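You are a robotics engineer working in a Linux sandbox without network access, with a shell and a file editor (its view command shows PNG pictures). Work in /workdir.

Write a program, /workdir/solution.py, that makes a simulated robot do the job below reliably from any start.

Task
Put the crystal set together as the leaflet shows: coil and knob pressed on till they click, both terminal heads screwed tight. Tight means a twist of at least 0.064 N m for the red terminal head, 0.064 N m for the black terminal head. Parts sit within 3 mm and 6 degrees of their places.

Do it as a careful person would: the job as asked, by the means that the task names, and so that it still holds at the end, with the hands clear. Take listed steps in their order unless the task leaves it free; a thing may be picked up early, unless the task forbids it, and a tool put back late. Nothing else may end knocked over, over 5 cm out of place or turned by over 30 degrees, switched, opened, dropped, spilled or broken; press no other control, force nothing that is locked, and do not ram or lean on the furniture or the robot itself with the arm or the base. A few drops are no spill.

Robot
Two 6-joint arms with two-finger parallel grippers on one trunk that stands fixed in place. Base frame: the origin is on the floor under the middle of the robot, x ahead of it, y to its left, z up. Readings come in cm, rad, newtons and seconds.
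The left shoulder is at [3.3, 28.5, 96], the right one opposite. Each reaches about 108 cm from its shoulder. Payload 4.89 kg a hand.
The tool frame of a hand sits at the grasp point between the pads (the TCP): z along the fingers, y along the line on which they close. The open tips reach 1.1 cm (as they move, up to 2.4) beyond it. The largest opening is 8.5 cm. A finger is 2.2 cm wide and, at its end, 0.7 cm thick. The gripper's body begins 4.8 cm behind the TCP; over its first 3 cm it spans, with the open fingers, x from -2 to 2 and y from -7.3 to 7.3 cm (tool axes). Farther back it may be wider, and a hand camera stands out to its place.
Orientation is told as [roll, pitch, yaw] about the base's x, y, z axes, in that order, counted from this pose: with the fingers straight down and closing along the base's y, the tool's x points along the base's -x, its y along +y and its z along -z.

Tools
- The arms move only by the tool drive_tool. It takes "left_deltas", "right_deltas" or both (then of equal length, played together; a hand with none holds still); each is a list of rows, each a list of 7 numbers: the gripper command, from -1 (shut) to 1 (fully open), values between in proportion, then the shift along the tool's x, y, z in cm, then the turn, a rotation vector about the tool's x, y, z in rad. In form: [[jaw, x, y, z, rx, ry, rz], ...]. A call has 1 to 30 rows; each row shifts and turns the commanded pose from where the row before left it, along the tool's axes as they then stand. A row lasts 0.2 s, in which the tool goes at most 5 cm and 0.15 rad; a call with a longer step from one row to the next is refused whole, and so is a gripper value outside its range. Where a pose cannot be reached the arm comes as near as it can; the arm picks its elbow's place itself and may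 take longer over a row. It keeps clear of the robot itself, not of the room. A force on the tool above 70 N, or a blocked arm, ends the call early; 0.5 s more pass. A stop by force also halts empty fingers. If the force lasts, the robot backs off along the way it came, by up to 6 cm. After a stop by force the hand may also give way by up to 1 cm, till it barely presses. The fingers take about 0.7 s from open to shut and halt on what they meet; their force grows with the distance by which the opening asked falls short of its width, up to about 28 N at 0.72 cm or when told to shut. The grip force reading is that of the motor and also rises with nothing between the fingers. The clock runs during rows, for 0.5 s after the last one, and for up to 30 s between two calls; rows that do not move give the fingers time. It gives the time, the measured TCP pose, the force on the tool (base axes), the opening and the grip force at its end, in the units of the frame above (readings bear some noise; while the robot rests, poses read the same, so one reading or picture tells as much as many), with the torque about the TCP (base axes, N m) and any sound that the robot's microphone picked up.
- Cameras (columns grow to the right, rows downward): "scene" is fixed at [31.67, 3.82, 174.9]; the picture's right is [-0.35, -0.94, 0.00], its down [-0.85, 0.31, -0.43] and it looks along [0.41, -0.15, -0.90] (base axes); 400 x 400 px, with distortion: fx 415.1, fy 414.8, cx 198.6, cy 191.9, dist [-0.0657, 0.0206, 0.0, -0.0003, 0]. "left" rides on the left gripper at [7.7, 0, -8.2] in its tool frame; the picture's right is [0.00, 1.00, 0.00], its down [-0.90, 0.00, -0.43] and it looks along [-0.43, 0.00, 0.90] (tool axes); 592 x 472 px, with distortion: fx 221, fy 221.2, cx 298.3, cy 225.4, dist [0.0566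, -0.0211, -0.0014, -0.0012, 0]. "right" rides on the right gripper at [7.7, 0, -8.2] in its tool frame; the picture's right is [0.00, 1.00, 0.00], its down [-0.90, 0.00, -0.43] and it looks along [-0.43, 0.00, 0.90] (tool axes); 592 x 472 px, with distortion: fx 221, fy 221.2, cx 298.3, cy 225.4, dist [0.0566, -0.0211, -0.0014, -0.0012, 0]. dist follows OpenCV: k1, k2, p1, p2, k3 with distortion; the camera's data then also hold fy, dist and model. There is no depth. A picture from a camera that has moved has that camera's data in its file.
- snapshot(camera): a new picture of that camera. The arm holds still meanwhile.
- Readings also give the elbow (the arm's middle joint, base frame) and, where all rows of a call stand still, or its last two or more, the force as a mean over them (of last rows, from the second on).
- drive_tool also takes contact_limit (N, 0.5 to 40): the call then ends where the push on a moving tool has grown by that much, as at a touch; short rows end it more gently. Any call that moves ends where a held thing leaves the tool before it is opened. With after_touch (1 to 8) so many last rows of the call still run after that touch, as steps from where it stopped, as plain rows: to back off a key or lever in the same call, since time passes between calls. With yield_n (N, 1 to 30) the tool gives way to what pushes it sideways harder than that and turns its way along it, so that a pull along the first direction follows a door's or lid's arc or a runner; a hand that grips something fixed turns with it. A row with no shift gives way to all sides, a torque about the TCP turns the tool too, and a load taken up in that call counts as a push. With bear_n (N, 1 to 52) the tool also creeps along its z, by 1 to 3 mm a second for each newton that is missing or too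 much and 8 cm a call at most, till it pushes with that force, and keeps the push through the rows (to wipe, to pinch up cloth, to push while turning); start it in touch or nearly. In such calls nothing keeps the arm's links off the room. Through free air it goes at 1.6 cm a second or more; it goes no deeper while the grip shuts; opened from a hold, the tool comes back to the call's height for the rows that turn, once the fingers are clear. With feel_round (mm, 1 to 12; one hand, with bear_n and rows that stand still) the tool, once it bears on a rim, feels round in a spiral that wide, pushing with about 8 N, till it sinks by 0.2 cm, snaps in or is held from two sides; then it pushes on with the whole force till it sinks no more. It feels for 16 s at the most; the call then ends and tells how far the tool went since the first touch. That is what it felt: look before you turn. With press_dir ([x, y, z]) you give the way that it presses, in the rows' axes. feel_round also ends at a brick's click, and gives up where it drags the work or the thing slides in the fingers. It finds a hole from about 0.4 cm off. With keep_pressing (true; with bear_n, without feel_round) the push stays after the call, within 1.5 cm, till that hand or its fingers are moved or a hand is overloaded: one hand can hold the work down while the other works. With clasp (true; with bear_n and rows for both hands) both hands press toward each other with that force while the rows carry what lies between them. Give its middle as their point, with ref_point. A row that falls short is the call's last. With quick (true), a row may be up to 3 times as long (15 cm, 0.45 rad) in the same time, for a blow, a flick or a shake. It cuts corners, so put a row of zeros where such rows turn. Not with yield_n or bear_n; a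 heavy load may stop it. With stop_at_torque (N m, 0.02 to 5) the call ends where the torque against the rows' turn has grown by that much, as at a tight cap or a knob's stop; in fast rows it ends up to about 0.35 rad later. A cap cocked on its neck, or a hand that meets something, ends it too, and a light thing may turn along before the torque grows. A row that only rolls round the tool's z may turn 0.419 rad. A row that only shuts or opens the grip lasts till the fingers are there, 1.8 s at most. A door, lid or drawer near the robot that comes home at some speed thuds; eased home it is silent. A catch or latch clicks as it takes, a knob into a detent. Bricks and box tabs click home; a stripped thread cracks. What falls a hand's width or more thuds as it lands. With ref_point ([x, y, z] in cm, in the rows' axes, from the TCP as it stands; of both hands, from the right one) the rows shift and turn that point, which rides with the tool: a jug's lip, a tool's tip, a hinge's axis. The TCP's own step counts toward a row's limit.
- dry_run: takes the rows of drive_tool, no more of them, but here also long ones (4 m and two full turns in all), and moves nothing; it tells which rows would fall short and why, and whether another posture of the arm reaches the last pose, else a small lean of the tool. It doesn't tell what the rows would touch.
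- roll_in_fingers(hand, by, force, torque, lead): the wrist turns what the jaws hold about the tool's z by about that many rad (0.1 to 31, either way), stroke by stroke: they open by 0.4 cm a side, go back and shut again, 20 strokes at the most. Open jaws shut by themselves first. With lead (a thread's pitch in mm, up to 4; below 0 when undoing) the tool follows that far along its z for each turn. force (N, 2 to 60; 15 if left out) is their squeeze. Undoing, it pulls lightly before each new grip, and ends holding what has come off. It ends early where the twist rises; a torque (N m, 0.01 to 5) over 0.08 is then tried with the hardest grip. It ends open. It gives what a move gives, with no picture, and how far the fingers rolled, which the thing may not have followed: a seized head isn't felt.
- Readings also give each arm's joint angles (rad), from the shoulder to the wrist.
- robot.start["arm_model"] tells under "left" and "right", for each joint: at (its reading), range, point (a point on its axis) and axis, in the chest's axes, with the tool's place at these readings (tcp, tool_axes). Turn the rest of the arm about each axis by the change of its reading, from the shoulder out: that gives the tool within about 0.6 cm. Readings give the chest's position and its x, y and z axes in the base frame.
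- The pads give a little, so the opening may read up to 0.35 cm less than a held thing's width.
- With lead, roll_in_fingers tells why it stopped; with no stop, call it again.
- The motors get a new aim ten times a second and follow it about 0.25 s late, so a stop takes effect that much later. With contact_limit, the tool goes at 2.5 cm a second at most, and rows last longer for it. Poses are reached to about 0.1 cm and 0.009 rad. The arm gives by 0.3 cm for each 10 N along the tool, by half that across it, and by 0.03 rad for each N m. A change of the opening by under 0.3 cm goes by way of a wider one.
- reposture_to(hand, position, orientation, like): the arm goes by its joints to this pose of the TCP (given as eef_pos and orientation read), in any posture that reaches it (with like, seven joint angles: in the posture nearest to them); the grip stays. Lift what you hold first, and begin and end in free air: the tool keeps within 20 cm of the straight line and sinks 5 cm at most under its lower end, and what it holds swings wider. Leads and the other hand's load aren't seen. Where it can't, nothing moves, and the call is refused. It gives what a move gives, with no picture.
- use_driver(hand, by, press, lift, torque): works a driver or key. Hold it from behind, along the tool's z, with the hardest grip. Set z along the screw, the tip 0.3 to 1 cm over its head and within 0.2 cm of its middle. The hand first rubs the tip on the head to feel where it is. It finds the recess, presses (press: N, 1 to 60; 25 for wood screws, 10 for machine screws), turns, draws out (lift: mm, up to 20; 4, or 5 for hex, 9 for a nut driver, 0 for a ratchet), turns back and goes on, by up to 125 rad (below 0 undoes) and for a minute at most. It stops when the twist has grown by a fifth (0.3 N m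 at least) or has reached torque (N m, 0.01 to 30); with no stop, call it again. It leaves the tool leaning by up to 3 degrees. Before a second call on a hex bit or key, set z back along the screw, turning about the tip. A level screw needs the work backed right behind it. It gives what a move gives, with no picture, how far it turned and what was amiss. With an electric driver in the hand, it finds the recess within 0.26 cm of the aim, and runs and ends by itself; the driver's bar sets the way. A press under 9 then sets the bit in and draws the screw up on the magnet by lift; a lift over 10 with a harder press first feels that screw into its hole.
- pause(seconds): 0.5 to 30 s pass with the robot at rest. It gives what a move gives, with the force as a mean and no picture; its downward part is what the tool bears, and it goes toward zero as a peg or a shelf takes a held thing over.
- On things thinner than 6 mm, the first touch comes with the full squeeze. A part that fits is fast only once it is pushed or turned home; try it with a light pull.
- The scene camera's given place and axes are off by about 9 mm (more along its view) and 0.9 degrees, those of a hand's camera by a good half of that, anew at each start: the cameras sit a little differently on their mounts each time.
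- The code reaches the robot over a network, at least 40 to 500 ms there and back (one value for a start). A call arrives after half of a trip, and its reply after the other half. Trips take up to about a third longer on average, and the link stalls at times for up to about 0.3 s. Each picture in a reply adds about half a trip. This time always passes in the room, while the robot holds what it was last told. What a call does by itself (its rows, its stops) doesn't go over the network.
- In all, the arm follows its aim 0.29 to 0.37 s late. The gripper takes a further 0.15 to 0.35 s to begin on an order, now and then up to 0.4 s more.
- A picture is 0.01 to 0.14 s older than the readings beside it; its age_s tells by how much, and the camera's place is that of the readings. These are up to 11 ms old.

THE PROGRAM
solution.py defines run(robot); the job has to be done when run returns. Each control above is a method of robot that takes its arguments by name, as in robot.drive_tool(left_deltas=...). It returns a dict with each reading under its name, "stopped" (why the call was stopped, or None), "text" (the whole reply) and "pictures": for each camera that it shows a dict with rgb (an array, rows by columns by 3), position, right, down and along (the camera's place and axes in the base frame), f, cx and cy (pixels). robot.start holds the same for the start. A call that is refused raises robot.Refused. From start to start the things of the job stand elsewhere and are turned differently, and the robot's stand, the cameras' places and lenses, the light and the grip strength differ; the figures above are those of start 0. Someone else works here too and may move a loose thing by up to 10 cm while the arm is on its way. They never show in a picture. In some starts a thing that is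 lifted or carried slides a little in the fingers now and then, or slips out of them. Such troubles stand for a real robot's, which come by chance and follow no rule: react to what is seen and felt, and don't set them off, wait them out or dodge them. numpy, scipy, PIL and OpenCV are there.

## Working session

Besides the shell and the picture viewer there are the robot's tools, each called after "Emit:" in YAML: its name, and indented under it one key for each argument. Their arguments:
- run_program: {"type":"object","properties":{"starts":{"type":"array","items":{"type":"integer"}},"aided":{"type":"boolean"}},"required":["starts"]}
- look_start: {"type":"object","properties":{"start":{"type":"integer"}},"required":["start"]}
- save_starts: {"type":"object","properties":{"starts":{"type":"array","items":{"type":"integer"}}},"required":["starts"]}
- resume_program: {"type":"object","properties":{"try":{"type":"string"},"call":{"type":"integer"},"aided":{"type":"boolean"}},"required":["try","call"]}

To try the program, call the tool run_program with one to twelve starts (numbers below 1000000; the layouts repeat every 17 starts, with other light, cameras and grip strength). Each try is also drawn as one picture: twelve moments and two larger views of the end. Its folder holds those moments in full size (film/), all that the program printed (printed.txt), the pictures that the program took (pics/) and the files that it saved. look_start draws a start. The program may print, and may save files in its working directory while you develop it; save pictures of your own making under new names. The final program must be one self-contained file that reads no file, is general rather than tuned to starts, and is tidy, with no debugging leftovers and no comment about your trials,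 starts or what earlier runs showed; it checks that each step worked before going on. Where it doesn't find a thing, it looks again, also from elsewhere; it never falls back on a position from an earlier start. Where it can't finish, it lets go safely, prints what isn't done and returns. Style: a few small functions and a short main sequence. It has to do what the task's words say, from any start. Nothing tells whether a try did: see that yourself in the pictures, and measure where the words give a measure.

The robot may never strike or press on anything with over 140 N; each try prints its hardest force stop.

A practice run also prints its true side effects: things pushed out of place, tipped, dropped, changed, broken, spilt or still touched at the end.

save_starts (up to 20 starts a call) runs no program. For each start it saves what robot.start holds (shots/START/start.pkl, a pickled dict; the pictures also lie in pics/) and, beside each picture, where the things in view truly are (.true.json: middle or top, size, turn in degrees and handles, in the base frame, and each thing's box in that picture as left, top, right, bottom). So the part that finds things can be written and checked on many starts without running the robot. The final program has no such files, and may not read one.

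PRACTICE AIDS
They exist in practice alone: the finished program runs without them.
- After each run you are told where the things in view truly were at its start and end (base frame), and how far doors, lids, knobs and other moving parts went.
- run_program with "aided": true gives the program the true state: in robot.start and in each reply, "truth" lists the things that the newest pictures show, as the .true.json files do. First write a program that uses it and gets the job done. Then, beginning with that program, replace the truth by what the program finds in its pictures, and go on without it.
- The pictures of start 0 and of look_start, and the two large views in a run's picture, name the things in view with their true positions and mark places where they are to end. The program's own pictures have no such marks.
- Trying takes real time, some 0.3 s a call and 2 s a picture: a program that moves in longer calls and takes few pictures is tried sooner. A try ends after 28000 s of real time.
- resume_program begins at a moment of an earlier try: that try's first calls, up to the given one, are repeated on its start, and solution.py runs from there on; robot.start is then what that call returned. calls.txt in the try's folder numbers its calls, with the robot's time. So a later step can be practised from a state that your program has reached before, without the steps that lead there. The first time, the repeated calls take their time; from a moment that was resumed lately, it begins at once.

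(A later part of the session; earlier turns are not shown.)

```bash
cd /workdir; cat my/plan.py my/cell.py
```

```text
# ---------------------------------------------------------------- choosing grips

HOVER, OPENING = 3.2, 1.2
LEANS = (0.0, 0.2, 0.4, 0.55, 0.7, -0.2, -0.4, -0.6, -0.8, -0.95)
TURNS = np.arange(24) * np.pi / 12

Grip = namedtuple("Grip", "cost tool width")
Move = namedtuple("Move", "cost side grip turned goal")


def grip_at(cost, height, R, width, beyond_axis=0.0, across=0.0):
    """A grip, in the part's frame, whose finger tips end that far beyond a point of the part's axis."""
    return Grip(cost, Pose(UP * height - R @ [across, 0, tip_length(width) - beyond_axis], R), width)


def round_grips(part):
    """Grips on a round part; the longer the line along which the pads touch it, the better."""
    low, high = part.band
    for lean, across, lift in product(LEANS, (0.55, 0.0, -0.4), (0.2, 0.5, 1.1, 1.5)):
        slant = abs(math.sin(lean))
        height = low + lift + (1.1 - across) * slant
        touch = min(high - height, (1.1 + across) / max(slant, 0.3))
        if touch > 0.35 and (lean or not across):
            yield grip_at(3 / touch, height, tool_axes(0, lean), part.width, across=across * np.sign(lean))


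def coil_grips():
    """Grips on the two faces of the coil's top, or across its whole ring."""
    for lean in LEANS:
        yield grip_at(0.0, 8.15, tool_axes(0, lean), COIL.width, beyond_axis=2.0)
        for roll, deep in product((0.0, 0.25, -0.25, 0.5, -0.5), (1.2, 0.0)):
            yield grip_at(4.0 - 3 * deep, COIL_SHAPE.frame.p[2], tool_axes(np.pi / 2, lean, roll), 5.97, beyond_axis=deep)


def grips(part, upside_down=False):
    found = list(coil_grips() if part is COIL else round_grips(part))
    if upside_down:
        found = [grip._replace(tool=Pose(UP * part.height, turn("x", np.pi)) @ grip.tool) for grip in found]
    return sorted(found, key=itemgetter(0))


def turns(part):
    """The turns about its axis that leave a part as it is."""
    return (0.0, np.pi) if part is COIL else TURNS


def effort(side, tool, width, blocks):
    """How awkward it is to come down to this tool pose with the fingers ajar; infinite if it cannot be done."""
    if not reaches(side, tool.shifted(UP * HOVER)):
        return np.inf
    arm, room = posture(side, tool), clearances(side, tool, width + OPENING, blocks)
    if room.min() < 0:
        return np.inf
    strain = 3 * (1 + tool.R[2, 2]) + 0.1 * abs(arm.wrist_angle) + 0.3 * max(arm.length - 77, 0)
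    return strain + np.exp(-room / 0.5).sum()


def best_move(part, source, goals, hands, blocks):
    """The easiest way to take the part to one of the goals, or None. hands gives the cost of using each."""
    best = Move(np.inf, None, None, None, None)
    for grip, side in product(grips(part, source.tilt > 2), hands):
        cost = grip.cost + hands[side]
        if cost < best.cost:
            taking, turned = min((effort(side, source.turned(t) @ grip.tool, grip.width, blocks), t) for t in turns(part))
            if cost + taking < best.cost:
                putting, goal = best_goal(side, grip, goals, blocks)
                best = min(best, Move(cost + taking + putting, side, grip, turned, goal), key=itemgetter(0))
    return best if best.side else None


def best_goal(side, grip, goals, blocks):
    return min(((effort(side, goal @ grip.tool, grip.width, blocks), goal) for goal in goals), key=itemgetter(0))


def stands(part, near, lying, board, blocks):
    """Poses for the part on free spots of the board that both hands reach well."""
    spots = board.apply(grid(np.arange(-22, 23, 4.0), np.arange(-11.5, 10, 3.5), BOARD_Z).reshape(-1, 3))
    room = distances(spots, [one for one in blocks if one.top > BOARD_Z]).min(1) - part.rim[0]
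    stretch = np.max([np.linalg.norm(spots - shoulder, axis=1) for shoulder in SHOULDER.values()], 0)
    merit = np.minimum(room, 6) - 0.15 * stretch.clip(88) - 0.05 * np.linalg.norm(spots - near, axis=1)
    tilts = (np.pi / 2, -np.pi / 2) if lying else (0.0,)
    return [resting(part, spot, BOARD_Z, turn("z", yaw) @ turn("y", tilt))
            for spot, yaw, tilt in product(spots[np.argsort(-merit)[:3]], TURNS, tilts)]


def best_strokes(head, pose, hands, blocks):
    """The hand, grip and range of angles with which a terminal head is turned in the longest strokes."""
    options = []
    angles = np.arange(0, 4 * np.pi, np.pi / 24)
    for side, lean in product(hands, LEANS[:5]):
        grip = next(grip for grip in grips(head) if np.allclose(grip.tool.R, tool_axes(0, lean)))
        tools = [pose.turned(angle) @ grip.tool for angle in angles[:48]]
        free = [reaches(side, tool) and clearances(side, tool, grip.width + OPENING, blocks).min() > 0.4 for tool in tools]
        for run_of_angles, in ndimage.find_objects(ndimage.label(free * 2)[0]):
            low, high = angles[run_of_angles][[0, -1]]
            options.append(((high - low - 0.3) * (1 - 0.2 * hands[side] - 0.5 * lean), side, grip, low, high))
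    if not options:
        raise Trouble(f"no hand can turn the {head.name}")
    return max(options, key=itemgetter(0))[1:]


# ---------------------------------------------------------------- the robot at the table

class Cell:
    """The robot and what it knows of the things on the table. One arm works, the other stays parked."""

    def __init__(self, robot):
        self.robot = robot
        self.arms = {side: Arm(robot, side) for side in SHOULDER}
        self.arm = self.arms["right"]
        self.mounts = {camera: np.zeros(6) for camera in ("scene", *SHOULDER)}
        self.calibrated = set()
        self.board = self.base = None
        self.loose = {}      # the last known pose of each part that is not yet in its place
        self.fitted = []     # the parts seen in their places
        self.fast = set()    # those that have clicked or are screwed tight
        self.misses = []     # parts and the spots where they were sought in vain
        self.surveys = 0
        self.held = self.grip = None

    def home(self, part, screwed=False):
        screwed = part in HEADS and (screwed or part in self.fast)
        return self.base @ Pose(part.home - UP * THREAD_LENGTH * screwed)

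    def places(self, but=None):
        places = {**self.loose, **{part: self.home(part) for part in self.fitted}}
        return {part: pose for part, pose in places.items() if part not in (but, self.held)}

    def blocks(self, but=None):
        """What is in the hand's way; until the things are found, all the room that they may take."""
        if self.board is None:
            return [block(Pose([0, 0, 0]), 120, 0, 50, 99, 95.0)]
        if not self.loose and not self.fitted:
            return surroundings(self.board) + [block(self.board, 0, 0, *BOARD_HALF, 82.0), part_block(COIL, self.board @ Pose(COIL.holder))]
        parts = [part_block(part, pose) for part, pose in self.places(but).items()]
        return surroundings(self.board) + base_blocks(self.base) + parts

    def cover(self, but=None):
        """The shapes that may hide something from the camera."""
        held = [(self.held.shape, self.held_pose)] if self.held else []
        return [(part.shape, pose) for part, pose in self.places(but).items()] + held

    @property
    def held_pose(self):
        return self.arm.tool @ self.grip.tool.inverse()

    @property
    def hands(self):
        """What it costs to use each hand."""
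        return {side: 0.0 if side == self.arm.side else 1.0 for side in SHOULDER}

    def heading(self, point):
        x, y, _ = point - SHOULDER[self.arm.side]
        return math.atan2(y, x)

    def travel(self, goal, gap=None):
        """Takes the hand to the goal, high enough to pass over loose parts wherever they are."""
        arm = self.arm
        load = self.grip.tool.inverse().apply(body(self.held)) if self.held else ()
        blocks = self.blocks() + [block(Pose([0, 0, 0]), 0, 0, 199, 199, BOARD_Z + TUBE.height)]
        poses = route(arm.side, arm.aim, goal, gap or arm.gap_asked, blocks, load)
        if arm.drive(poses, gap) or np.linalg.norm(arm.tool.p - goal.p) > 1.5:
            raise Trouble("the arm was held up on its way")

    def park(self):
        self.travel(Pose([35, math.copysign(52, SHOULDER[self.arm.side][1]), 112], tool_axes(0)))

    def snapshot(self):
        side = self.arm.side
        return View(self.robot.snapshot(camera=side)["pictures"][side], self.mounts[side], self.arm.gap)

    def look(self, target, yaw, distance, but=None, slant=0.0):
        self.travel(viewpoint(self.arm.side, target, yaw, slant, distance, self.arm.gap_asked, self.blocks(but)))
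        return self.snapshot()


# ---------------------------------------------------------------- looking

SURVEY = ((18, -11, 0.0), (0, -11, 0.0), (-18, -11, 0.0), (-18, 8, -0.8), (0, 8, 0.0), (18, 8, 0.8))
SEARCH_ORDER = (RED_HEAD, COIL, CAP, KNOB, BLACK_HEAD, CUP, TUBE)
BASE_SEEN, PART_SURE, PART_SEEN = 0.45, 0.55, 0.42


def get_bearings(cell):
    """Finds the board and parks both arms. If the board does not show at first, it looks again with the arms away."""
    views = [View(picture, cell.mounts[camera], None if camera == "scene" else FULL_GAP)
             for camera, picture in cell.robot.start["pictures"].items()]
    for side in SHOULDER:
        cell.arm = cell.arms[side]
        cell.park()
    views.append(View(cell.robot.snapshot(camera="scene")["pictures"]["scene"], cell.mounts["scene"]))
    cell.board = find_board(views)
    for y in (-35, 0, 25):
        if cell.board is None:
            cell.travel(Pose([60, y, 115], tool_axes(0, 0.5)))
            views.append(cell.snapshot())
            cell.board = find_board(views)
    if cell.board is None:
        raise Trouble("the board is not to be seen")


def sight_base(cell, far_views=()):
    """Three close views fix the base's pose and, the first time, how this hand's camera is mounted."""
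    centre, side = cell.base.p + UP * PANEL_Z, cell.arm.side
    views = [cell.look(centre, cell.heading(centre) + turned, far) for turned, far in ((1.4, 19), (0, 25), (-1.4, 19))]
    score, base, mount = fit_base(cell.base, [*views, *far_views], cell.cover(), float(side not in cell.calibrated))
    if score < BASE_SEEN:
        raise Trouble("the base is not where it was")
    cell.base, cell.mounts[side][:] = base, mount
    cell.calibrated.add(side)
    return views


def refit_base(cell, view):
    """Corrects the base's pose from one close view."""
    base = fit(BASE, cell.base, [view], SLIDING / 3, (6, 4, 3, 2, 1.5, 1.5), cell.cover())
    if support(BASE, base, [view], cell.cover()) < BASE_SEEN - 0.1:
        raise Trouble("the base is not where it was")
    cell.base = base


def use_hand(cell, side):
    if side != cell.arm.side:
        cell.park()
        cell.arm = cell.arms[side]
    if side not in cell.calibrated:
        sight_base(cell)


def floors(cell, part, spot):
    """The heights at which the part's foot may rest near this spot."""
    on_base, on_board = beyond(cell.base, BASE_HALF, spot), beyond(cell.board, BOARD_HALF, spot)
    seats = [cell.home(part).p] + ([cell.board.apply(part.holder)] if part.holder else [])
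    heights = [seat[2] for seat in seats if np.linalg.norm((seat - spot)[:2]) < 2]
    levels = ((PANEL_Z, on_base < 0.5), (BOARD_Z, on_base > -0.5 and on_board < 1), (TABLE_Z, on_board > -1))
    return heights or [height for height, possible in levels if possible]


def survey(cell):
    """Looks over the whole board, each time from other sides, and finds the base and the loose parts."""
    yaw = cell.board.yaw + np.pi / 2 + (0.0, -0.7, 0.7)[cell.surveys % 3]
    cell.surveys += 1
    views = [cell.look(cell.board.apply([x, y, BOARD_Z]), yaw + turned, 26) for x, y, turned in SURVEY]
    base = find_base(views, cell.board)
    if base is None:
        raise Trouble("the base is not to be seen")
    cell.base = base
    sight_base(cell, nearest_views(views, base.p + UP * PANEL_Z, 2))
    cell.loose = {}
    cell.board = fit(BOARD, find_board(views) or cell.board, views, SLIDING, (6, 4, 3, 2))
    for part in SEARCH_ORDER:
        if part not in cell.fitted:
            cell.loose[part] = likeliest_pose(cell, part, views)


def likeliest_pose(cell, part, views):
    """Where the part most likely is, of the spots that no other part takes."""
    taken = [part_block(other, pose) for other, pose in cell.places().items()] + [block(cell.board, 0, 99, 0, 0, 0)]
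    spots = [(spot, likeness) for spot, likeness in likely_spots(part, views, cell.board, cell.base)
             if distances(spot[None], taken).min() > 0.5]
    options = []
    for spot, likeness in spots[:4]:
        near = nearest_views(views, spot + UP * BOARD_Z)
        score, pose = standing_pose(part, Pose(spot, cell.board.R), floors(cell, part, spot), near, cell.cover())
        misses = sum(other is part and np.linalg.norm((spot - missed)[:2]) < 1.5 for other, missed in cell.misses)
        options.append((likeness + score - 0.3 * misses, pose))
    if not options:
        raise Trouble(f"the {part.name} is not to be seen")
    return max(options, key=itemgetter(0))[1]


def examine(cell, part):
    """Looks closely at a part from two sides, or from five if it does not plainly stand upright."""
    spot = middle(part, cell.loose[part])
    heading, heights, cover = cell.heading(spot), floors(cell, part, spot), cell.cover(part)
    views = [cell.look(spot, heading + turned, 19, part) for turned in (-0.7, 0.8)]
    score, pose = standing_pose(part, Pose(spot, cell.board.R), heights, views, cover)
    if score < PART_SURE:
        views += [cell.look(spot, heading + turned, 20, part, slant=0.45) for turned in (2.2, 0.0, -2.2)]
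        fallen_score, fallen = fallen_pose(part, cell.loose[part], heights, views, cover)
        score, pose = standing_pose(part, Pose(spot, cell.board.R), heights, views, cover)
        if fallen_score > score + 0.05:
            score, pose = fallen_score, fallen
    if score < PART_SEEN or colour_share(part, pose, views) < 0.4:
        cell.misses.append((part, spot))
        raise Trouble(f"the {part.name} is not where it was expected")
    cell.loose[part] = pose


def is_home(cell, part):
    pose, home = cell.loose[part], cell.home(part)
    near = np.linalg.norm(middle(part, pose) - middle(part, home)) < 0.3 and pose.tilt < 0.1
    return near and (part in cell.fast or not part.click_force)
```

```bash
cd /workdir; cat my/job.py my/epilogue.py; cat my/lg
```

```text
# ---------------------------------------------------------------- handling parts

def plan(cell, part):
    """The move that takes the part home; if it must first be stood up or handed over, the move to a free spot."""
    source, blocks = cell.loose[part], cell.blocks(part)
    move = None
    if source.tilt < 0.08 or part.holder:
        move = best_move(part, source, [cell.home(part).turned(t) for t in turns(part)], cell.hands, blocks)
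    if not move and not part.holder:
        move = best_move(part, source, stands(part, source.p, source.tilt > 2, cell.board, blocks), cell.hands, blocks)
    if not move:
        raise Trouble(f"no hand can take the {part.name}")
    return move


def check_held(cell, part, width):
    if abs(cell.arm.gap - width) > 0.3:
        cell.held = None
        raise Trouble(f"the {part.name} is not in the hand")


def pick(cell, part, move):
    arm, grip, pose = cell.arm, move.grip, cell.loose[part]
    cell.travel((pose.turned(move.turned) @ grip.tool).shifted(UP * HOVER), grip.width + OPENING)
    views, cover = [cell.snapshot()], cell.cover(part)
    pose = fit(part.shape, pose, views, SLIDING * [0.15, 0.15, 0, 0, 0, 0], (4, 3, 2, 1.5), cover)
    if colour_share(part, pose, views) < 0.3 or support(part.shape, pose, views, cover) < 0.3:
        raise Trouble(f"the {part.name} has been moved")
    tool = pose.turned(move.turned) @ grip.tool
    if arm.go(tool.shifted(UP * 1.0), step=1.0, contact_limit=8) or arm.go(tool, step=0.5, still=1, contact_limit=8):
        raise Trouble(f"something is in the way of the {part.name}")
    landed = tool.step_to(arm.tool) * [1, 0, 1, 0, 0, 0]
    arm.set_gap(0)
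    cell.held, cell.grip, cell.loose[part] = part, grip._replace(tool=grip.tool.stepped(landed)), pose
    check_held(cell, part, grip.width)
    cell.snapshot()
    arm.rise(HOVER)


def lower(cell, goal, depth=0.0):
    """Lowers the held part to its goal; if that is in a hole and the part stops on the rim, it feels round."""
    arm, tool = cell.arm, goal @ cell.grip.tool
    if not arm.go(tool.shifted(UP * (depth + 0.4)), step=1.0, still=1, contact_limit=8):
        arm.go(tool, step=0.15, still=1, touching=True, contact_limit=6)
    if depth and arm.tool.p[2] - tool.p[2] > depth - 0.35:
        arm.press(8, rows=2, feel_round=3)


def release(cell, pose):
    part = cell.held
    cell.arm.set_gap(cell.grip.width + OPENING)
    cell.held, cell.loose[part] = None, pose
    cell.arm.rise(HOVER)


def set_down(cell, goal):
    part = cell.held
    cell.travel((goal @ cell.grip.tool).shifted(UP * HOVER))
    check_held(cell, part, cell.grip.width)
    lower(cell, goal, part.depth if part.holder and goal.tilt < 0.1 else 0.0)
    release(cell, goal)


def insert(cell, goal):
    """Puts the held part into its place on the base and presses it on if it has to click."""
    arm, part = cell.arm, cell.held
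    on_base = cell.base.inverse() @ goal
    cell.travel((goal @ cell.grip.tool).shifted(UP * HOVER))
    check_held(cell, part, cell.grip.width)
    refit_base(cell, cell.snapshot())
    goal, arm.clicks = cell.base @ on_base, 0
    lower(cell, goal, part.depth)
    if cell.held_pose.p[2] - goal.p[2] > part.depth - 0.3:
        raise Trouble(f"the {part.name} does not find its seat")
    if part.click_force:
        press_home(cell, part)
    elif cell.held_pose.p[2] - goal.p[2] > 0.1:
        arm.press(5)
    check_held(cell, part, cell.grip.width)
    release(cell, goal)


def press_home(cell, part):
    for force in part.click_force * np.array([1.0, 1.3]):
        cell.arm.press(force, rows=10)
        if cell.arm.clicks:
            cell.fast.add(part)
            break
    cell.arm.press(2)


def let_go(cell):
    """Frees the hand after trouble: a part that it still holds is set down, in its holder if it has one."""
    arm, part = cell.arm, cell.held
    if part and abs(arm.gap - cell.grip.width) < 0.3:
        arm.rise(HOVER)
        goal = cell.loose[part]
        if not part.holder:
            goals = stands(part, arm.tool.p, cell.grip.tool.tilt < 1.5, cell.board, cell.blocks())
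            goal = best_goal(arm.side, cell.grip, goals, cell.blocks())[1]
        set_down(cell, goal)
    else:
        cell.held = None
        arm.set_gap(max(arm.gap_asked, min(arm.gap + OPENING, FULL_GAP)))
        arm.rise(HOVER)


# ---------------------------------------------------------------- the terminal heads

TIGHT, SLOW_STEP, SLOW_STEPS = 0.12, 0.05, 7


def angles_between(start, end, step):
    return np.linspace(start, end, math.ceil(abs(end - start) / step) + 1)


def tighten(arm, head, hold, angle, post):
    """Turns on in small steps with a firm grip. Returns the angle reached and whether the head is tight."""
    arm.set_gap(head.width - 0.7)
    for _ in range(SLOW_STEPS):
        angle -= SLOW_STEP
        arm.drive([hold(angle)] * 3, touching=True)
        twists = [arm.twist(post)]
        while np.mean(twists) > TIGHT and len(twists) < 3:
            arm.drive([hold(angle)], touching=True)
            twists.append(arm.twist(post))
        if np.mean(twists) > TIGHT:
            return angle, True
    return angle, False


def screw_tight(cell, head):
    """Runs the head down its post stroke by stroke with a light grip, then tightens it."""
    side, grip, low, high = best_strokes(head, Pose(cell.home(head, screwed=True).p), cell.hands, cell.blocks(head))
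    use_hand(cell, side)
    arm, angle, step = cell.arm, (low + high) / 2, 0.39 if grip.tool.R[2, 2] < -0.999 else 0.14

    def hold(at):
        return Pose(cell.home(head, screwed=True).p).turned(at) @ grip.tool

    cell.travel(within_reach(side, hold(angle).shifted(UP * HOVER)), grip.width + OPENING)
    refit_base(cell, cell.snapshot())
    if arm.go(hold(angle), step=1.0, contact_limit=8):
        raise Trouble(f"something is in the way of the {head.name}")
    turned = 0.0
    while turned < 60:
        arm.drive([hold(a) for a in angles_between(angle, high, step)])
        arm.go(hold(high))
        arm.set_gap(head.width - 0.32)
        check_held(cell, head, grip.width)
        angle = low + SLOW_STEP * SLOW_STEPS
        stopped = arm.drive([hold(a) for a in angles_between(high, angle, step)], touching=True, stop_at_torque=0.07)
        angle = (low + high) / 2 + wrap((arm.tool @ grip.tool.inverse()).yaw - (low + high) / 2)
        angle, tight = tighten(arm, head, hold, angle, cell.home(head).p) if stopped or turned > 42 else (angle, False)
        turned += max(high - angle, 0.5)
        arm.set_gap(grip.width + OPENING)
        if tight:
            cell.fast.add(head)
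            return arm.rise(HOVER)
    raise Trouble(f"the {head.name} does not get tight")


# ---------------------------------------------------------------- the job

def advance(cell, part):
    """Takes the next step for one part. Returns whether it is seen to be in its place."""
    if part not in cell.loose:
        survey(cell)
    use_hand(cell, plan(cell, part).side)
    examine(cell, part)
    if is_home(cell, part):
        if part in HEADS and part not in cell.fast:
            screw_tight(cell, part)
            cell.loose[part] = cell.home(part)
            return False
        return True
    move = plan(cell, part)
    use_hand(cell, move.side)
    pick(cell, part, move)
    if np.allclose(move.goal.p[2], part.home[2]):
        insert(cell, move.goal)
    else:
        set_down(cell, move.goal)
    return False


def put_on(cell, part):
    for _ in range(12):
        try:
            if advance(cell, part):
                cell.fitted.append(part)
                del cell.loose[part]
                return
        except Trouble as trouble:
            print(f"Trying again: {trouble}.")
            let_go(cell)
            cell.loose.pop(part, None)
    raise Trouble(f"the {part.name} could not be put on")


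def run(robot):
    cell = Cell(robot)
    try:
        get_bearings(cell)
        for part in LEAFLET_ORDER:
            put_on(cell, part)
        sight_base(cell)
        print("The crystal set is put together.")
    except (Trouble, robot.Refused) as trouble:
        print(f"Stopped: {trouble}. Not done:", ", ".join(part.name for part in LEAFLET_ORDER if part not in cell.fitted))
        let_go(cell)
    cell.park()


# ================= DEV ONLY
import sys, time, traceback, pickle
_run = run
_NAMES = {'red terminal head': RED_HEAD, 'black terminal head': BLACK_HEAD, 'cream skirted knob': KNOB, 'crystal cup': CUP,
          'glass tube': TUBE, 'whisker cap': CAP, 'green ring coil': COIL}
_S = dict(t=0, truth={}, cell=None, n=0, pics=0, rec=[])
_LOG = open('log.txt', 'w')
def _f(v, n=2): return '[' + ' '.join(f'{x:.{n}f}' for x in np.ravel(v)) + ']'
def log(*a): print(f"{_S['t']:6.1f}", *a, file=_LOG, flush=True)
def _tr(name):
    t = _S['truth'].get(name)
    return '' if not t else f"TRUE {t['centre']} yaw {t['yaw']} tilt {t['tilt']} z {t['foot_top_z']} (t={t['t']})"
def _tp(part): return _tr([n for n, p in _NAMES.items() if p is part][0])
def _stack():
    f, out = sys._getframe(2), []
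    while f and len(out) < 3:
        n = f.f_code.co_name
        if n not in ('drive', 'go', 'wrapped', '<listcomp>', 'call', '_stack'): out.append(n)
        f = f.f_back
    return '<'.join(out)
class _Proxy:
    def __init__(s, r):
        s.r, s.start, s.Refused = r, r.start, r.Refused
    def __getattr__(s, name):
        def call(**k):
            r = getattr(s.r, name)(**k); _S['t'] = r.get('time_s', _S['t']); _S['n'] += 1
            c = _S['cell']; h = c.arm.side
            if name == 'snapshot':
                for t in r.get('truth', []) or []: _S['truth'][t['name']] = dict(t, t=_S['t'])
                p = dict(r['pictures'][k['camera']]); p['png'] = cv2.imencode('.png', p.pop('rgb'))[1].tobytes()
                _S['rec'].append(dict(cam=k['camera'], pic=p, t=_S['t'], where=_stack(), gap=c.arm.gap, truth=r.get('truth'), mount=c.mounts[k['camera']].copy(),
                    held=c.held and c.held.name, grip=c.held and (c.grip.tool.p, c.grip.tool.R), base=c.base and (c.base.p, c.base.R), board=c.board and (c.board.p, c.board.R),
                    places={p.name: (q.p, q.R) for p, q in c.places().items()}))
                log(f"#{_S['n']} snap {len(_S['rec'])-1}", _stack(), ('held ' + _f(middle(c.held, c.held_pose)) + ' ' + _tp(c.held)) if c.held else '')
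            else:
                o = {a: (round(float(b), 2) if np.isscalar(b) else '') for a, b in k.items() if 'deltas' not in a}
                x = [l[:150] for l in r['text'].split('\n') if not l.startswith(('left_', 'left j', 'right_', 'right j', 'chest', 'time_s', 'truth'))]
                log(f"#{_S['n']}", h[0], _stack(), len(k.get(h + '_deltas', [])), o or '', _f(r[h + '_eef_pos']), _f(r[h + '_orientation']), 'F', _f(r[h + '_force'], 1),
                    'T', _f(r[h + '_wrist_torque']), 'gap', r[h + '_finger_gap'], r[h + '_grasp_force'], *x)
            return r
        return call
def _wrap(name, after):
    f = globals()[name]
    def wrapped(*a, **k):
        t = time.process_time()
        try: r = f(*a, **k)
        except Trouble as e:
            log('!! TROUBLE in', name, e); raise
        try: m = after(r, *a, **k)
        except Exception as e: m = 'LOGERR ' + repr(e)
        if m is not None: log('>>', name, f'({time.process_time()-t:.1f}s)', m)
        return r
    globals()[name] = wrapped
def _pose(part, p): return f"{part.name} mid {_f(middle(part, p))} foot z {p.p[2]:.2f} tilt {math.degrees(p.tilt):.0f} yaw {math.degrees(p.yaw):.0f}"
def _base(c): return f"{_f(c.base.p[:2])} {math.degrees(c.base.yaw):.1f} {_tr('crystal set')}"
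def _in(n): return any(f.function == n for f in __import__('inspect').stack(0))
_wrap('standing_pose', lambda r, part, *a, **k: None if _in('survey') else f'{r[0]:.2f} ' + _pose(part, r[1]))
_wrap('fallen_pose', lambda r, part, *a, **k: f'{r[0]:.2f} ' + _pose(part, r[1]))
_wrap('colour_share', lambda r, *a: f'{r:.2f}')
_wrap('support', lambda r, *a: None if sys._getframe(2).f_code.co_name in ('<genexpr>', 'fit_base') else f'{r:.2f}')
_wrap('likeliest_pose', lambda r, c, part, v: _pose(part, r) + ' ' + _tp(part))
_wrap('examine', lambda r, c, part: _pose(part, c.loose[part]) + ' ' + _tp(part) + ' home ' + _f(middle(part, c.home(part))))
_wrap('sight_base', lambda r, c, *a: _base(c) + ' mount ' + _f(c.mounts[c.arm.side], 3))
_wrap('refit_base', lambda r, c, v: _base(c))
_wrap('plan', lambda r, c, part: f"{part.name} {r.side} cost {r.cost:.2f} grip {r.grip.cost:.2f} w {r.grip.width} {_f(tool_angles(r.grip.tool.R))} {_f(r.grip.tool.p)} goal {_f(r.goal.p)} tilt {r.goal.tilt:.1f}")
_wrap('best_strokes', lambda r, *a: f"{r[0]} lean {tool_angles(r[1].tool.R)[1]:.2f} span {r[3]-r[2]:.2f}")
_wrap('pick', lambda r, c, part, m: _pose(part, c.loose[part]))
_wrap('lower', lambda r, c, goal, *a: f"{c.held.name} off {_f(c.held_pose.p - goal.p)}")
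_wrap('press_home', lambda r, c, part: f"{part.name} clicks {c.arm.clicks} foot {c.held_pose.p[2]:.2f}")
_wrap('tighten', lambda r, *a: str(r))
for _n in ('survey', 'advance', 'insert', 'screw_tight', 'let_go'): _wrap(_n, lambda r, *a: None)
_init = Cell.__init__
def _new(s, r): _S['cell'] = s; _init(s, r)
Cell.__init__ = _new
def run(robot):
    try: _run(_Proxy(robot))
    except Exception:
        log(traceback.format_exc()); print(traceback.format_exc()[-300:])
    pickle.dump(_S['rec'], open('rec.pkl', 'wb'))
    print('time', _S['t'], 'calls', _S['n'], 'cpu', round(time.process_time()))
#!/bin/bash
# lg RUN_DIR : log without repeated support lines
awk '{ if ($3=="support") { n++; last=$0 } else { if (n==1) print last; n=0; print } }' /workdir/runs/$1/log.txt | sed -e 's/terminal head/head/' -e 's/stopped in row/STOP row/' -e 's/(\(right\|left\) hand): //' -e 's/; the commanded pose.*//' -e 's/([0-9.]*s) //'
```

```bash
cd /workdir; ls runs | tail -8; my/lg 017_start8 | grep -n "tighten\|screw_tight" | cut -c1-210 | head -90
```

```text
015_start12
015_start5
015_start8
016_start12
016_start8
017_start12
017_start5
017_start8
113: 190.2 #74 r travel<screw_tight<advance 19  [71.22 2.20 86.12] [0.00 -0.00 0.46] F [0.4 0.4 -0.4] T [0.00 0.00 0.01] gap 3.07 0.2
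114: 190.2 #75 snap 28 snapshot<screw_tight<advance 
117: 192.6 #76 r screw_tight<advance<put_on 4 {'contact_limit': 8.0} [70.97 2.11 83.13] [0.00 -0.00 0.46] F [0.2 0.7 0.0] T [0.00 0.01 0.03] gap 3.07 0.1
118: 195.2 #77 r screw_tight<advance<put_on 9  [71.08 2.13 82.97] [0.00 0.00 -3.01] F [-0.2 0.5 -0.4] T [0.00 0.00 0.02] gap 3.07 0.0
119: 196.2 #78 r screw_tight<advance<put_on 1  [71.08 2.12 82.97] [0.00 0.00 -3.01] F [-0.5 0.7 0.0] T [-0.02 0.01 0.02] gap 3.07 0.0
120: 197.8 #79 r set_gap<screw_tight<advance 1  [71.06 2.07 83.06] [0.00 0.00 -3.01] F [-0.4 -3.5 0.9] T [-0.07 0.02 0.02] gap 1.9 11.1
121: 201.5 #80 r screw_tight<advance<put_on 15 {'stop_at_torque': 0.07} [71.03 2.29 82.98] [-0.00 0.00 -2.00] F [1.0 2.2 0.3] T [0.15 0.00 0.02] gap 1.9 10.9
122: 202.9 #81 r set_gap<screw_tight<advance 1  [71.03 2.18 83.09] [-0.00 0.00 -2.00] F [-0.3 -0.2 -0.8] T [-0.06 -0.01 -0.02] gap 3.12 0.1
123: 206.7 #82 r screw_tight<advance<put_on 15  [71.09 2.19 83.09] [0.00 -0.00 -3.01] F [-0.2 0.2 0.7] T [0.01 -0.01 -0.02] gap 3.12 0.0
124: 207.7 #83 r screw_tight<advance<put_on 1  [71.09 2.18 82.99] [0.00 -0.00 -3.02] F [0.1 0.3 -0.5] T [-0.02 0.00 0.03] gap 3.12 0.0
125: 209.1 #84 r set_gap<screw_tight<advance 1  [71.09 2.18 83.03] [0.00 -0.00 -3.01] F [-0.3 0.2 0.8] T [0.02 0.02 -0.04] gap 1.87 11.4
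126: 212.8 #85 r screw_tight<advance<put_on 15 {'stop_at_torque': 0.07} [71.05 2.27 82.97] [-0.00 0.00 -2.01] F [-2.0 1.7 -0.1] T [-0.01 0.02 -0.01] gap 1.87 11.3
127: 214.2 #86 r set_gap<screw_tight<advance 1  [71.07 2.15 83.09] [-0.00 0.00 -2.01] F [-0.1 0.6 -0.5] T [0.00 0.00 0.01] gap 3.06 0.1
128: 218.0 #87 r screw_tight<advance<put_on 15  [71.08 2.11 83.18] [0.00 -0.00 -3.01] F [0.3 0.2 0.6] T [-0.01 0.01 -0.02] gap 3.06 0.2
129: 218.9 #88 r screw_tight<advance<put_on 1  [71.06 2.23 82.95] [0.00 -0.00 -3.01] F [-0.3 0.5 0.1] T [0.02 -0.03 0.02] gap 3.06 0.1
130: 220.3 #89 r set_gap<screw_tight<advance 1  [71.17 2.18 82.97] [0.00 -0.00 -3.01] F [0.2 -0.3 0.5] T [-0.06 0.02 -0.01] gap 1.88 10.8
131: 224.1 #90 r screw_tight<advance<put_on 15 {'stop_at_torque': 0.07} [71.09 2.30 82.88] [0.00 0.00 -2.00] F [1.1 1.4 0.2] T [0.09 0.01 0.05] gap 1.88 11.5
132: 225.9 #91 r set_gap<screw_tight<advance 1  [71.08 2.22 83.00] [0.00 0.00 -2.00] F [0.3 0.7 -0.2] T [-0.02 -0.01 0.01] gap 3.07 0.0
133: 229.7 #92 r screw_tight<advance<put_on 15  [71.04 2.23 82.95] [0.00 0.00 -3.01] F [0.5 0.2 0.5] T [-0.01 0.00 -0.03] gap 3.07 0.0
134: 230.7 #93 r screw_tight<advance<put_on 1  [71.05 2.22 82.96] [0.00 0.00 -3.01] F [-0.7 0.2 0.4] T [-0.02 0.00 -0.01] gap 3.07 0.1
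135: 232.0 #94 r set_gap<screw_tight<advance 1  [71.06 2.18 82.96] [0.00 0.00 -3.01] F [0.9 0.1 0.5] T [0.01 -0.02 0.00] gap 1.87 11.7
136: 235.9 #95 r screw_tight<advance<put_on 15 {'stop_at_torque': 0.07} [71.02 2.19 82.90] [-0.00 0.00 -2.01] F [-1.0 3.1 -0.1] T [0.05 0.01 0.01] gap 1.87 11.3
137: 237.3 #96 r set_gap<screw_tight<advance 1  [71.06 2.18 82.98] [0.00 -0.00 -2.01] F [0.6 0.3 0.7] T [-0.03 0.00 -0.02] gap 3.04 0.0
138: 241.2 #97 r screw_tight<advance<put_on 15  [71.11 2.16 83.00] [0.00 -0.00 -3.01] F [0.4 0.2 -0.5] T [0.00 0.05 0.00] gap 3.04 0.2
139: 242.1 #98 r screw_tight<advance<put_on 1  [71.11 2.16 83.00] [0.00 -0.00 -3.01] F [-0.3 -0.3 -0.6] T [0.00 -0.02 -0.01] gap 3.04 0.1
140: 243.5 #99 r set_gap<screw_tight<advance 1  [71.11 2.16 83.02] [0.00 -0.00 -3.01] F [-0.5 -0.2 -0.5] T [-0.01 0.01 0.03] gap 1.88 11.8
141: 247.3 #100 r screw_tight<advance<put_on 15 {'stop_at_torque': 0.07} [71.05 2.29 82.96] [0.00 0.01 -2.01] F [2.8 4.3 0.3] T [0.10 -0.01 0.00] gap 1.88 11.5
142: 248.7 #101 r set_gap<screw_tight<advance 1  [70.98 2.15 82.96] [0.01 0.00 -2.00] F [0.3 0.0 -0.4] T [-0.03 -0.04 -0.03] gap 3.06 0.0
143: 252.4 #102 r screw_tight<advance<put_on 15  [71.03 2.16 82.98] [-0.00 0.00 -3.01] F [-1.1 -0.5 0.8] T [-0.01 0.00 0.01] gap 3.06 0.0
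144: 253.4 #103 r screw_tight<advance<put_on 1  [71.03 2.16 82.98] [-0.00 0.00 -3.01] F [0.4 -0.3 -0.7] T [-0.01 0.00 -0.01] gap 3.06 0.0
145: 254.8 #104 r set_gap<screw_tight<advance 1  [71.03 2.18 83.09] [-0.00 0.00 -3.01] F [-0.4 0.9 -0.4] T [-0.01 0.00 0.00] gap 1.92 11.5
146: 258.6 #105 r screw_tight<advance<put_on 15 {'stop_at_torque': 0.07} [71.04 2.18 82.99] [-0.00 0.00 -2.01] F [-3.3 1.1 0.5] T [0.01 -0.02 0.02] gap 1.92 11.4
147: 259.9 #106 r set_gap<screw_tight<advance 1  [71.14 2.11 82.99] [-0.00 0.00 -2.01] F [-0.4 0.0 0.1] T [0.01 -0.01 0.01] gap 3.07 0.0
148: 263.7 #107 r screw_tight<advance<put_on 15  [71.11 2.17 83.06] [0.00 0.00 -3.01] F [0.4 -0.3 -0.4] T [0.01 0.00 0.02] gap 3.07 0.1
149: 264.7 #108 r screw_tight<advance<put_on 1  [71.11 2.18 83.07] [0.00 0.00 -3.01] F [0.9 -0.5 -1.1] T [0.00 -0.02 0.00] gap 3.07 0.0
150: 266.1 #109 r set_gap<screw_tight<advance 1  [71.11 2.19 83.07] [0.00 0.00 -3.01] F [0.8 0.6 -0.2] T [-0.02 0.00 0.01] gap 1.9 11.5
151: 269.9 #110 r screw_tight<advance<put_on 15 {'stop_at_torque': 0.07} [71.04 2.26 82.98] [-0.00 0.00 -2.00] F [-2.7 1.8 -0.5] T [0.00 0.03 0.06] gap 1.9 11.4
152: 271.2 #111 r set_gap<screw_tight<advance 1  [71.05 2.15 83.02] [-0.00 0.00 -2.01] F [-0.2 0.7 -0.1] T [-0.01 0.00 0.00] gap 3.06 0.0
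153: 275.0 #112 r screw_tight<advance<put_on 15  [71.05 2.14 82.98] [0.00 -0.00 -3.01] F [0.3 -0.1 0.8] T [0.04 -0.01 -0.01] gap 3.06 0.1
154: 276.0 #113 r screw_tight<advance<put_on 1  [71.06 2.14 83.07] [0.00 -0.00 -3.01] F [0.0 0.5 -0.4] T [0.02 -0.03 0.01] gap 3.06 0.1
155: 277.4 #114 r set_gap<screw_tight<advance 1  [71.05 2.17 83.08] [0.00 -0.00 -3.00] F [0.0 0.6 -0.1] T [-0.03 0.00 0.01] gap 1.9 8.8
156: 278.9 #115 r screw_tight<advance<put_on 15 {'stop_at_torque': 0.07} [71.06 2.11 83.04] [0.00 0.00 2.52] F [0.1 -0.1 0.4] T [0.02 0.00 -0.01] gap 1.9 10.1 STOP row 5 the torque grew by the amount asked
157: 279.9 #116 r set_gap<tighten<screw_tight 1  [71.08 2.10 83.04] [0.00 0.00 2.54] F [-0.5 0.6 0.2] T [0.02 0.03 0.00] gap 1.9 23.4
158: 281.3 #117 r tighten<screw_tight<advance 3  [71.08 2.10 83.04] [0.00 0.01 2.50] F [0.8 -2.6 -0.1] T [0.02 0.01 0.05] gap 1.9 23.6
159: 282.7 #118 r tighten<screw_tight<advance 3  [71.07 2.09 83.04] [-0.00 0.01 2.44] F [-0.8 -2.3 -0.3] T [-0.03 -0.07 0.12] gap 1.9 23.9
160: 284.1 #119 r tighten<screw_tight<advance 3  [71.06 2.11 83.04] [0.00 0.01 2.39] F [0.5 -2.8 0.6] T [-0.07 0.03 0.09] gap 1.9 24.1
161: 285.4 #120 r tighten<screw_tight<advance 3  [71.07 2.14 83.04] [0.00 0.00 2.35] F [-1.2 -1.6 -0.3] T [0.03 -0.02 0.10] gap 1.9 24.0
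162: 286.8 #121 r tighten<screw_tight<advance 3  [71.06 2.14 83.04] [0.00 0.00 2.29] F [-0.6 0.0 3.0] T [-0.02 0.01 0.04] gap 1.9 23.8
163: 288.2 #122 r tighten<screw_tight<advance 3  [71.06 2.14 83.03] [0.00 0.00 2.25] F [-0.5 -0.2 3.8] T [-0.06 0.06 0.09] gap 1.9 23.7
164: 289.6 #123 r tighten<screw_tight<advance 3  [71.07 2.11 83.03] [0.00 0.00 2.19] F [-1.4 -0.8 0.6] T [-0.04 0.09 0.06] gap 1.9 23.9
165: 289.6 >> tighten (np.float64(8.448185307179582), False)
166: 290.9 #124 r set_gap<screw_tight<advance 1  [71.17 2.14 83.01] [-0.00 0.00 2.19] F [0.3 -0.3 0.0] T [-0.02 -0.02 -0.01] gap 3.12 0.1
167: 292.5 #125 r screw_tight<advance<put_on 4  [71.09 2.11 83.03] [0.00 0.00 -2.99] F [-0.5 0.3 -0.6] T [-0.01 0.00 0.01] gap 3.12 0.1
168: 293.5 #126 r screw_tight<advance<put_on 1  [71.07 2.11 83.01] [0.00 -0.00 -3.01] F [-0.1 -0.2 0.6] T [0.05 -0.03 0.02] gap 3.12 0.1
169: 295.1 #127 r set_gap<screw_tight<advance 1  [71.04 2.19 83.02] [-0.00 -0.01 -3.01] F [-3.1 -1.2 0.2] T [0.07 0.09 0.01] gap 1.88 11.4
170: 296.4 #128 r screw_tight<advance<put_on 15 {'stop_at_torque': 0.07} [71.04 2.17 83.01] [-0.00 -0.01 2.96] F [-0.4 0.3 0.4] T [0.01 0.00 0.04] gap 1.88 10.9 STOP row 4 the torque grew by the amount asked
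171: 297.6 #129 r set_gap<tighten<screw_tight 1  [71.04 2.18 83.01] [-0.00 -0.01 3.01] F [0.0 0.2 -1.1] T [0.03 -0.01 -0.02] gap 1.88 23.4
172: 299.0 #130 r tighten<screw_tight<advance 3  [71.04 2.17 83.01] [-0.00 -0.01 2.97] F [-0.2 0.0 0.5] T [0.00 0.00 0.03] gap 1.88 23.8
173: 300.4 #131 r tighten<screw_tight<advance 3  [71.04 2.17 83.01] [0.00 -0.00 2.91] F [0.3 0.5 -0.9] T [-0.05 0.03 0.05] gap 1.88 24.2
174: 302.6 #132 r tighten<screw_tight<advance 3  [71.04 2.17 83.01] [0.00 -0.00 2.87] F [0.1 -0.7 0.3] T [0.02 -0.03 0.09] gap 1.88 24.2
175: 304.0 #133 r tighten<screw_tight<advance 3  [71.04 2.17 83.01] [0.00 -0.01 2.82] F [0.0 0.3 -3.2] T [-0.06 0.01 0.05] gap 1.88 23.9
176: 305.4 #134 r tighten<screw_tight<advance 3  [71.04 2.10 83.02] [0.00 -0.01 2.77] F [-1.6 -1.6 -1.0] T [0.08 -0.03 0.01] gap 1.88 24.1
177: 306.8 #135 r tighten<screw_tight<advance 3  [71.03 2.09 83.02] [0.00 0.00 2.71] F [1.1 -0.1 -0.4] T [0.04 0.01 0.06] gap 1.88 23.6
178: 308.1 #136 r tighten<screw_tight<advance 3  [71.03 2.09 83.02] [0.00 0.00 2.67] F [-0.4 1.1 -0.6] T [-0.03 -0.02 0.02] gap 1.88 23.7
179: 308.1 >> tighten (np.float64(8.898185307179581), False)
180: 310.4 #137 r set_gap<screw_tight<advance 1  [71.03 2.09 83.02] [0.00 0.00 2.66] F [-0.2 -0.8 0.4] T [0.02 0.03 0.00] gap 3.09 0.0
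181: 311.8 #138 r screw_tight<advance<put_on 3  [71.12 2.18 83.06] [0.00 0.00 -2.96] F [0.7 -0.5 -0.1] T [-0.05 0.02 -0.04] gap 3.09 0.0
182: 312.7 #139 r screw_tight<advance<put_on 1  [71.13 2.12 83.07] [0.00 -0.00 -3.01] F [-0.4 0.7 0.0] T [0.02 -0.01 0.01] gap 3.09 0.0
183: 314.3 #140 r set_gap<screw_tight<advance 1  [71.12 2.16 83.06] [0.00 -0.00 -3.01] F [0.8 0.6 0.0] T [-0.01 -0.02 -0.07] gap 1.87 11.4
184: 315.6 #141 r screw_tight<advance<put_on 15 {'stop_at_torque': 0.07} [71.07 2.14 83.02] [0.00 -0.00 3.12] F [0.5 1.2 0.4] T [-0.01 0.00 -0.08] gap 1.84 11.3 STOP row 4 the torque grew by the amount asked
185: 316.9 #142 r set_gap<tighten<screw_tight 1  [71.08 2.14 83.02] [0.00 -0.00 3.14] F [0.1 0.4 0.9] T [0.04 0.00 -0.06] gap 1.84 24.1
186: 318.3 #143 r tighten<screw_tight<advance 3  [71.08 2.14 83.02] [0.00 -0.00 3.09] F [-0.4 0.1 -0.5] T [0.06 0.02 0.02] gap 1.84 23.6
187: 319.7 #144 r tighten<screw_tight<advance 3  [71.08 2.13 83.02] [0.00 -0.00 3.05] F [0.2 0.3 0.1] T [-0.02 0.01 0.12] gap 1.84 24.2
188: 320.7 #145 r tighten<screw_tight<advance 1  [71.08 2.13 83.02] [0.00 -0.00 3.04] F [-0.2 -0.2 -0.5] T [0.01 -0.01 0.10] gap 1.84 23.3
189: 322.0 #146 r tighten<screw_tight<advance 3  [71.07 2.13 83.02] [0.00 -0.00 3.00] F [-0.1 -0.5 0.0] T [0.03 -0.02 0.13] gap 1.86 23.7
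190: 323.0 #147 r tighten<screw_tight<advance 1  [71.07 2.13 83.02] [0.00 -0.00 2.99] F [0.5 -0.4 0.5] T [0.01 -0.03 0.06] gap 1.86 23.8
191: 324.4 #148 r tighten<screw_tight<advance 3  [71.07 2.12 83.02] [-0.00 -0.00 2.94] F [0.2 0.1 -1.0] T [0.02 -0.02 0.18] gap 1.86 23.7
192: 325.4 #149 r tighten<screw_tight<advance 1  [71.07 2.12 83.02] [-0.00 -0.00 2.94] F [-0.1 -0.7 0.1] T [0.07 -0.04 0.13] gap 1.86 23.9
193: 326.3 #150 r tighten<screw_tight<advance 1  [71.07 2.12 83.02] [-0.00 -0.00 2.94] F [0.3 0.3 -0.2] T [0.04 -0.02 0.20] gap 1.86 24.1
194: 326.3 >> tighten (np.float64(9.204185307179584), True)
195: 328.1 #151 r set_gap<screw_tight<advance 1  [71.07 2.12 83.02] [-0.00 -0.00 2.94] F [0.0 -0.1 0.3] T [0.00 0.03 0.00] gap 3.06 0.0
196: 329.7 #152 r rise<screw_tight<advance 4  [71.03 2.22 86.26] [-0.00 -0.00 2.94] F [0.1 -0.5 -0.3] T [0.01 -0.03 0.01] gap 3.06 0.1
259: 427.1 #191 r travel<screw_tight<advance 18  [80.47 -7.38 86.22] [-0.00 0.00 0.26] F [0.2 0.1 0.4] T [0.03 0.02 0.01] gap 3.07 0.1
260: 427.1 #192 snap 44 snapshot<screw_tight<advance 
263: 429.6 #193 r screw_tight<advance<put_on 4 {'contact_limit': 8.0} [80.49 -7.42 82.95] [-0.00 0.00 0.26] F [-0.2 -0.7 -0.3] T [0.00 0.01 -0.02] gap 3.07 0.1
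264: 432.2 #194 r screw_tight<advance<put_on 9  [80.51 -7.42 83.05] [0.00 0.00 -3.14] F [0.3 -1.3 0.0] T [-0.03 -0.01 -0.01] gap 3.07 0.0
265: 433.1 #195 r screw_tight<advance<put_on 1  [80.51 -7.42 83.06] [0.00 0.00 3.14] F [-0.5 0.0 0.3] T [-0.02 0.00 0.03] gap 3.07 0.1
266: 434.7 #196 r set_gap<screw_tight<advance 1  [80.50 -7.52 83.06] [0.00 0.00 3.14] F [-0.3 -2.0 0.0] T [-0.01 0.02 0.01] gap 1.88 10.7
267: 438.6 #197 r screw_tight<advance<put_on 15 {'stop_at_torque': 0.07} [80.52 -7.48 82.95] [0.00 -0.00 -2.27] F [-1.2 -2.7 0.4] T [-0.01 0.01 -0.02] gap 1.88 10.4
268: 440.4 #198 r set_gap<screw_tight<advance 1  [80.51 -7.45 83.06] [0.00 -0.00 -2.27] F [-0.5 0.2 0.8] T [0.01 -0.01 0.04] gap 3.12 0.1
```

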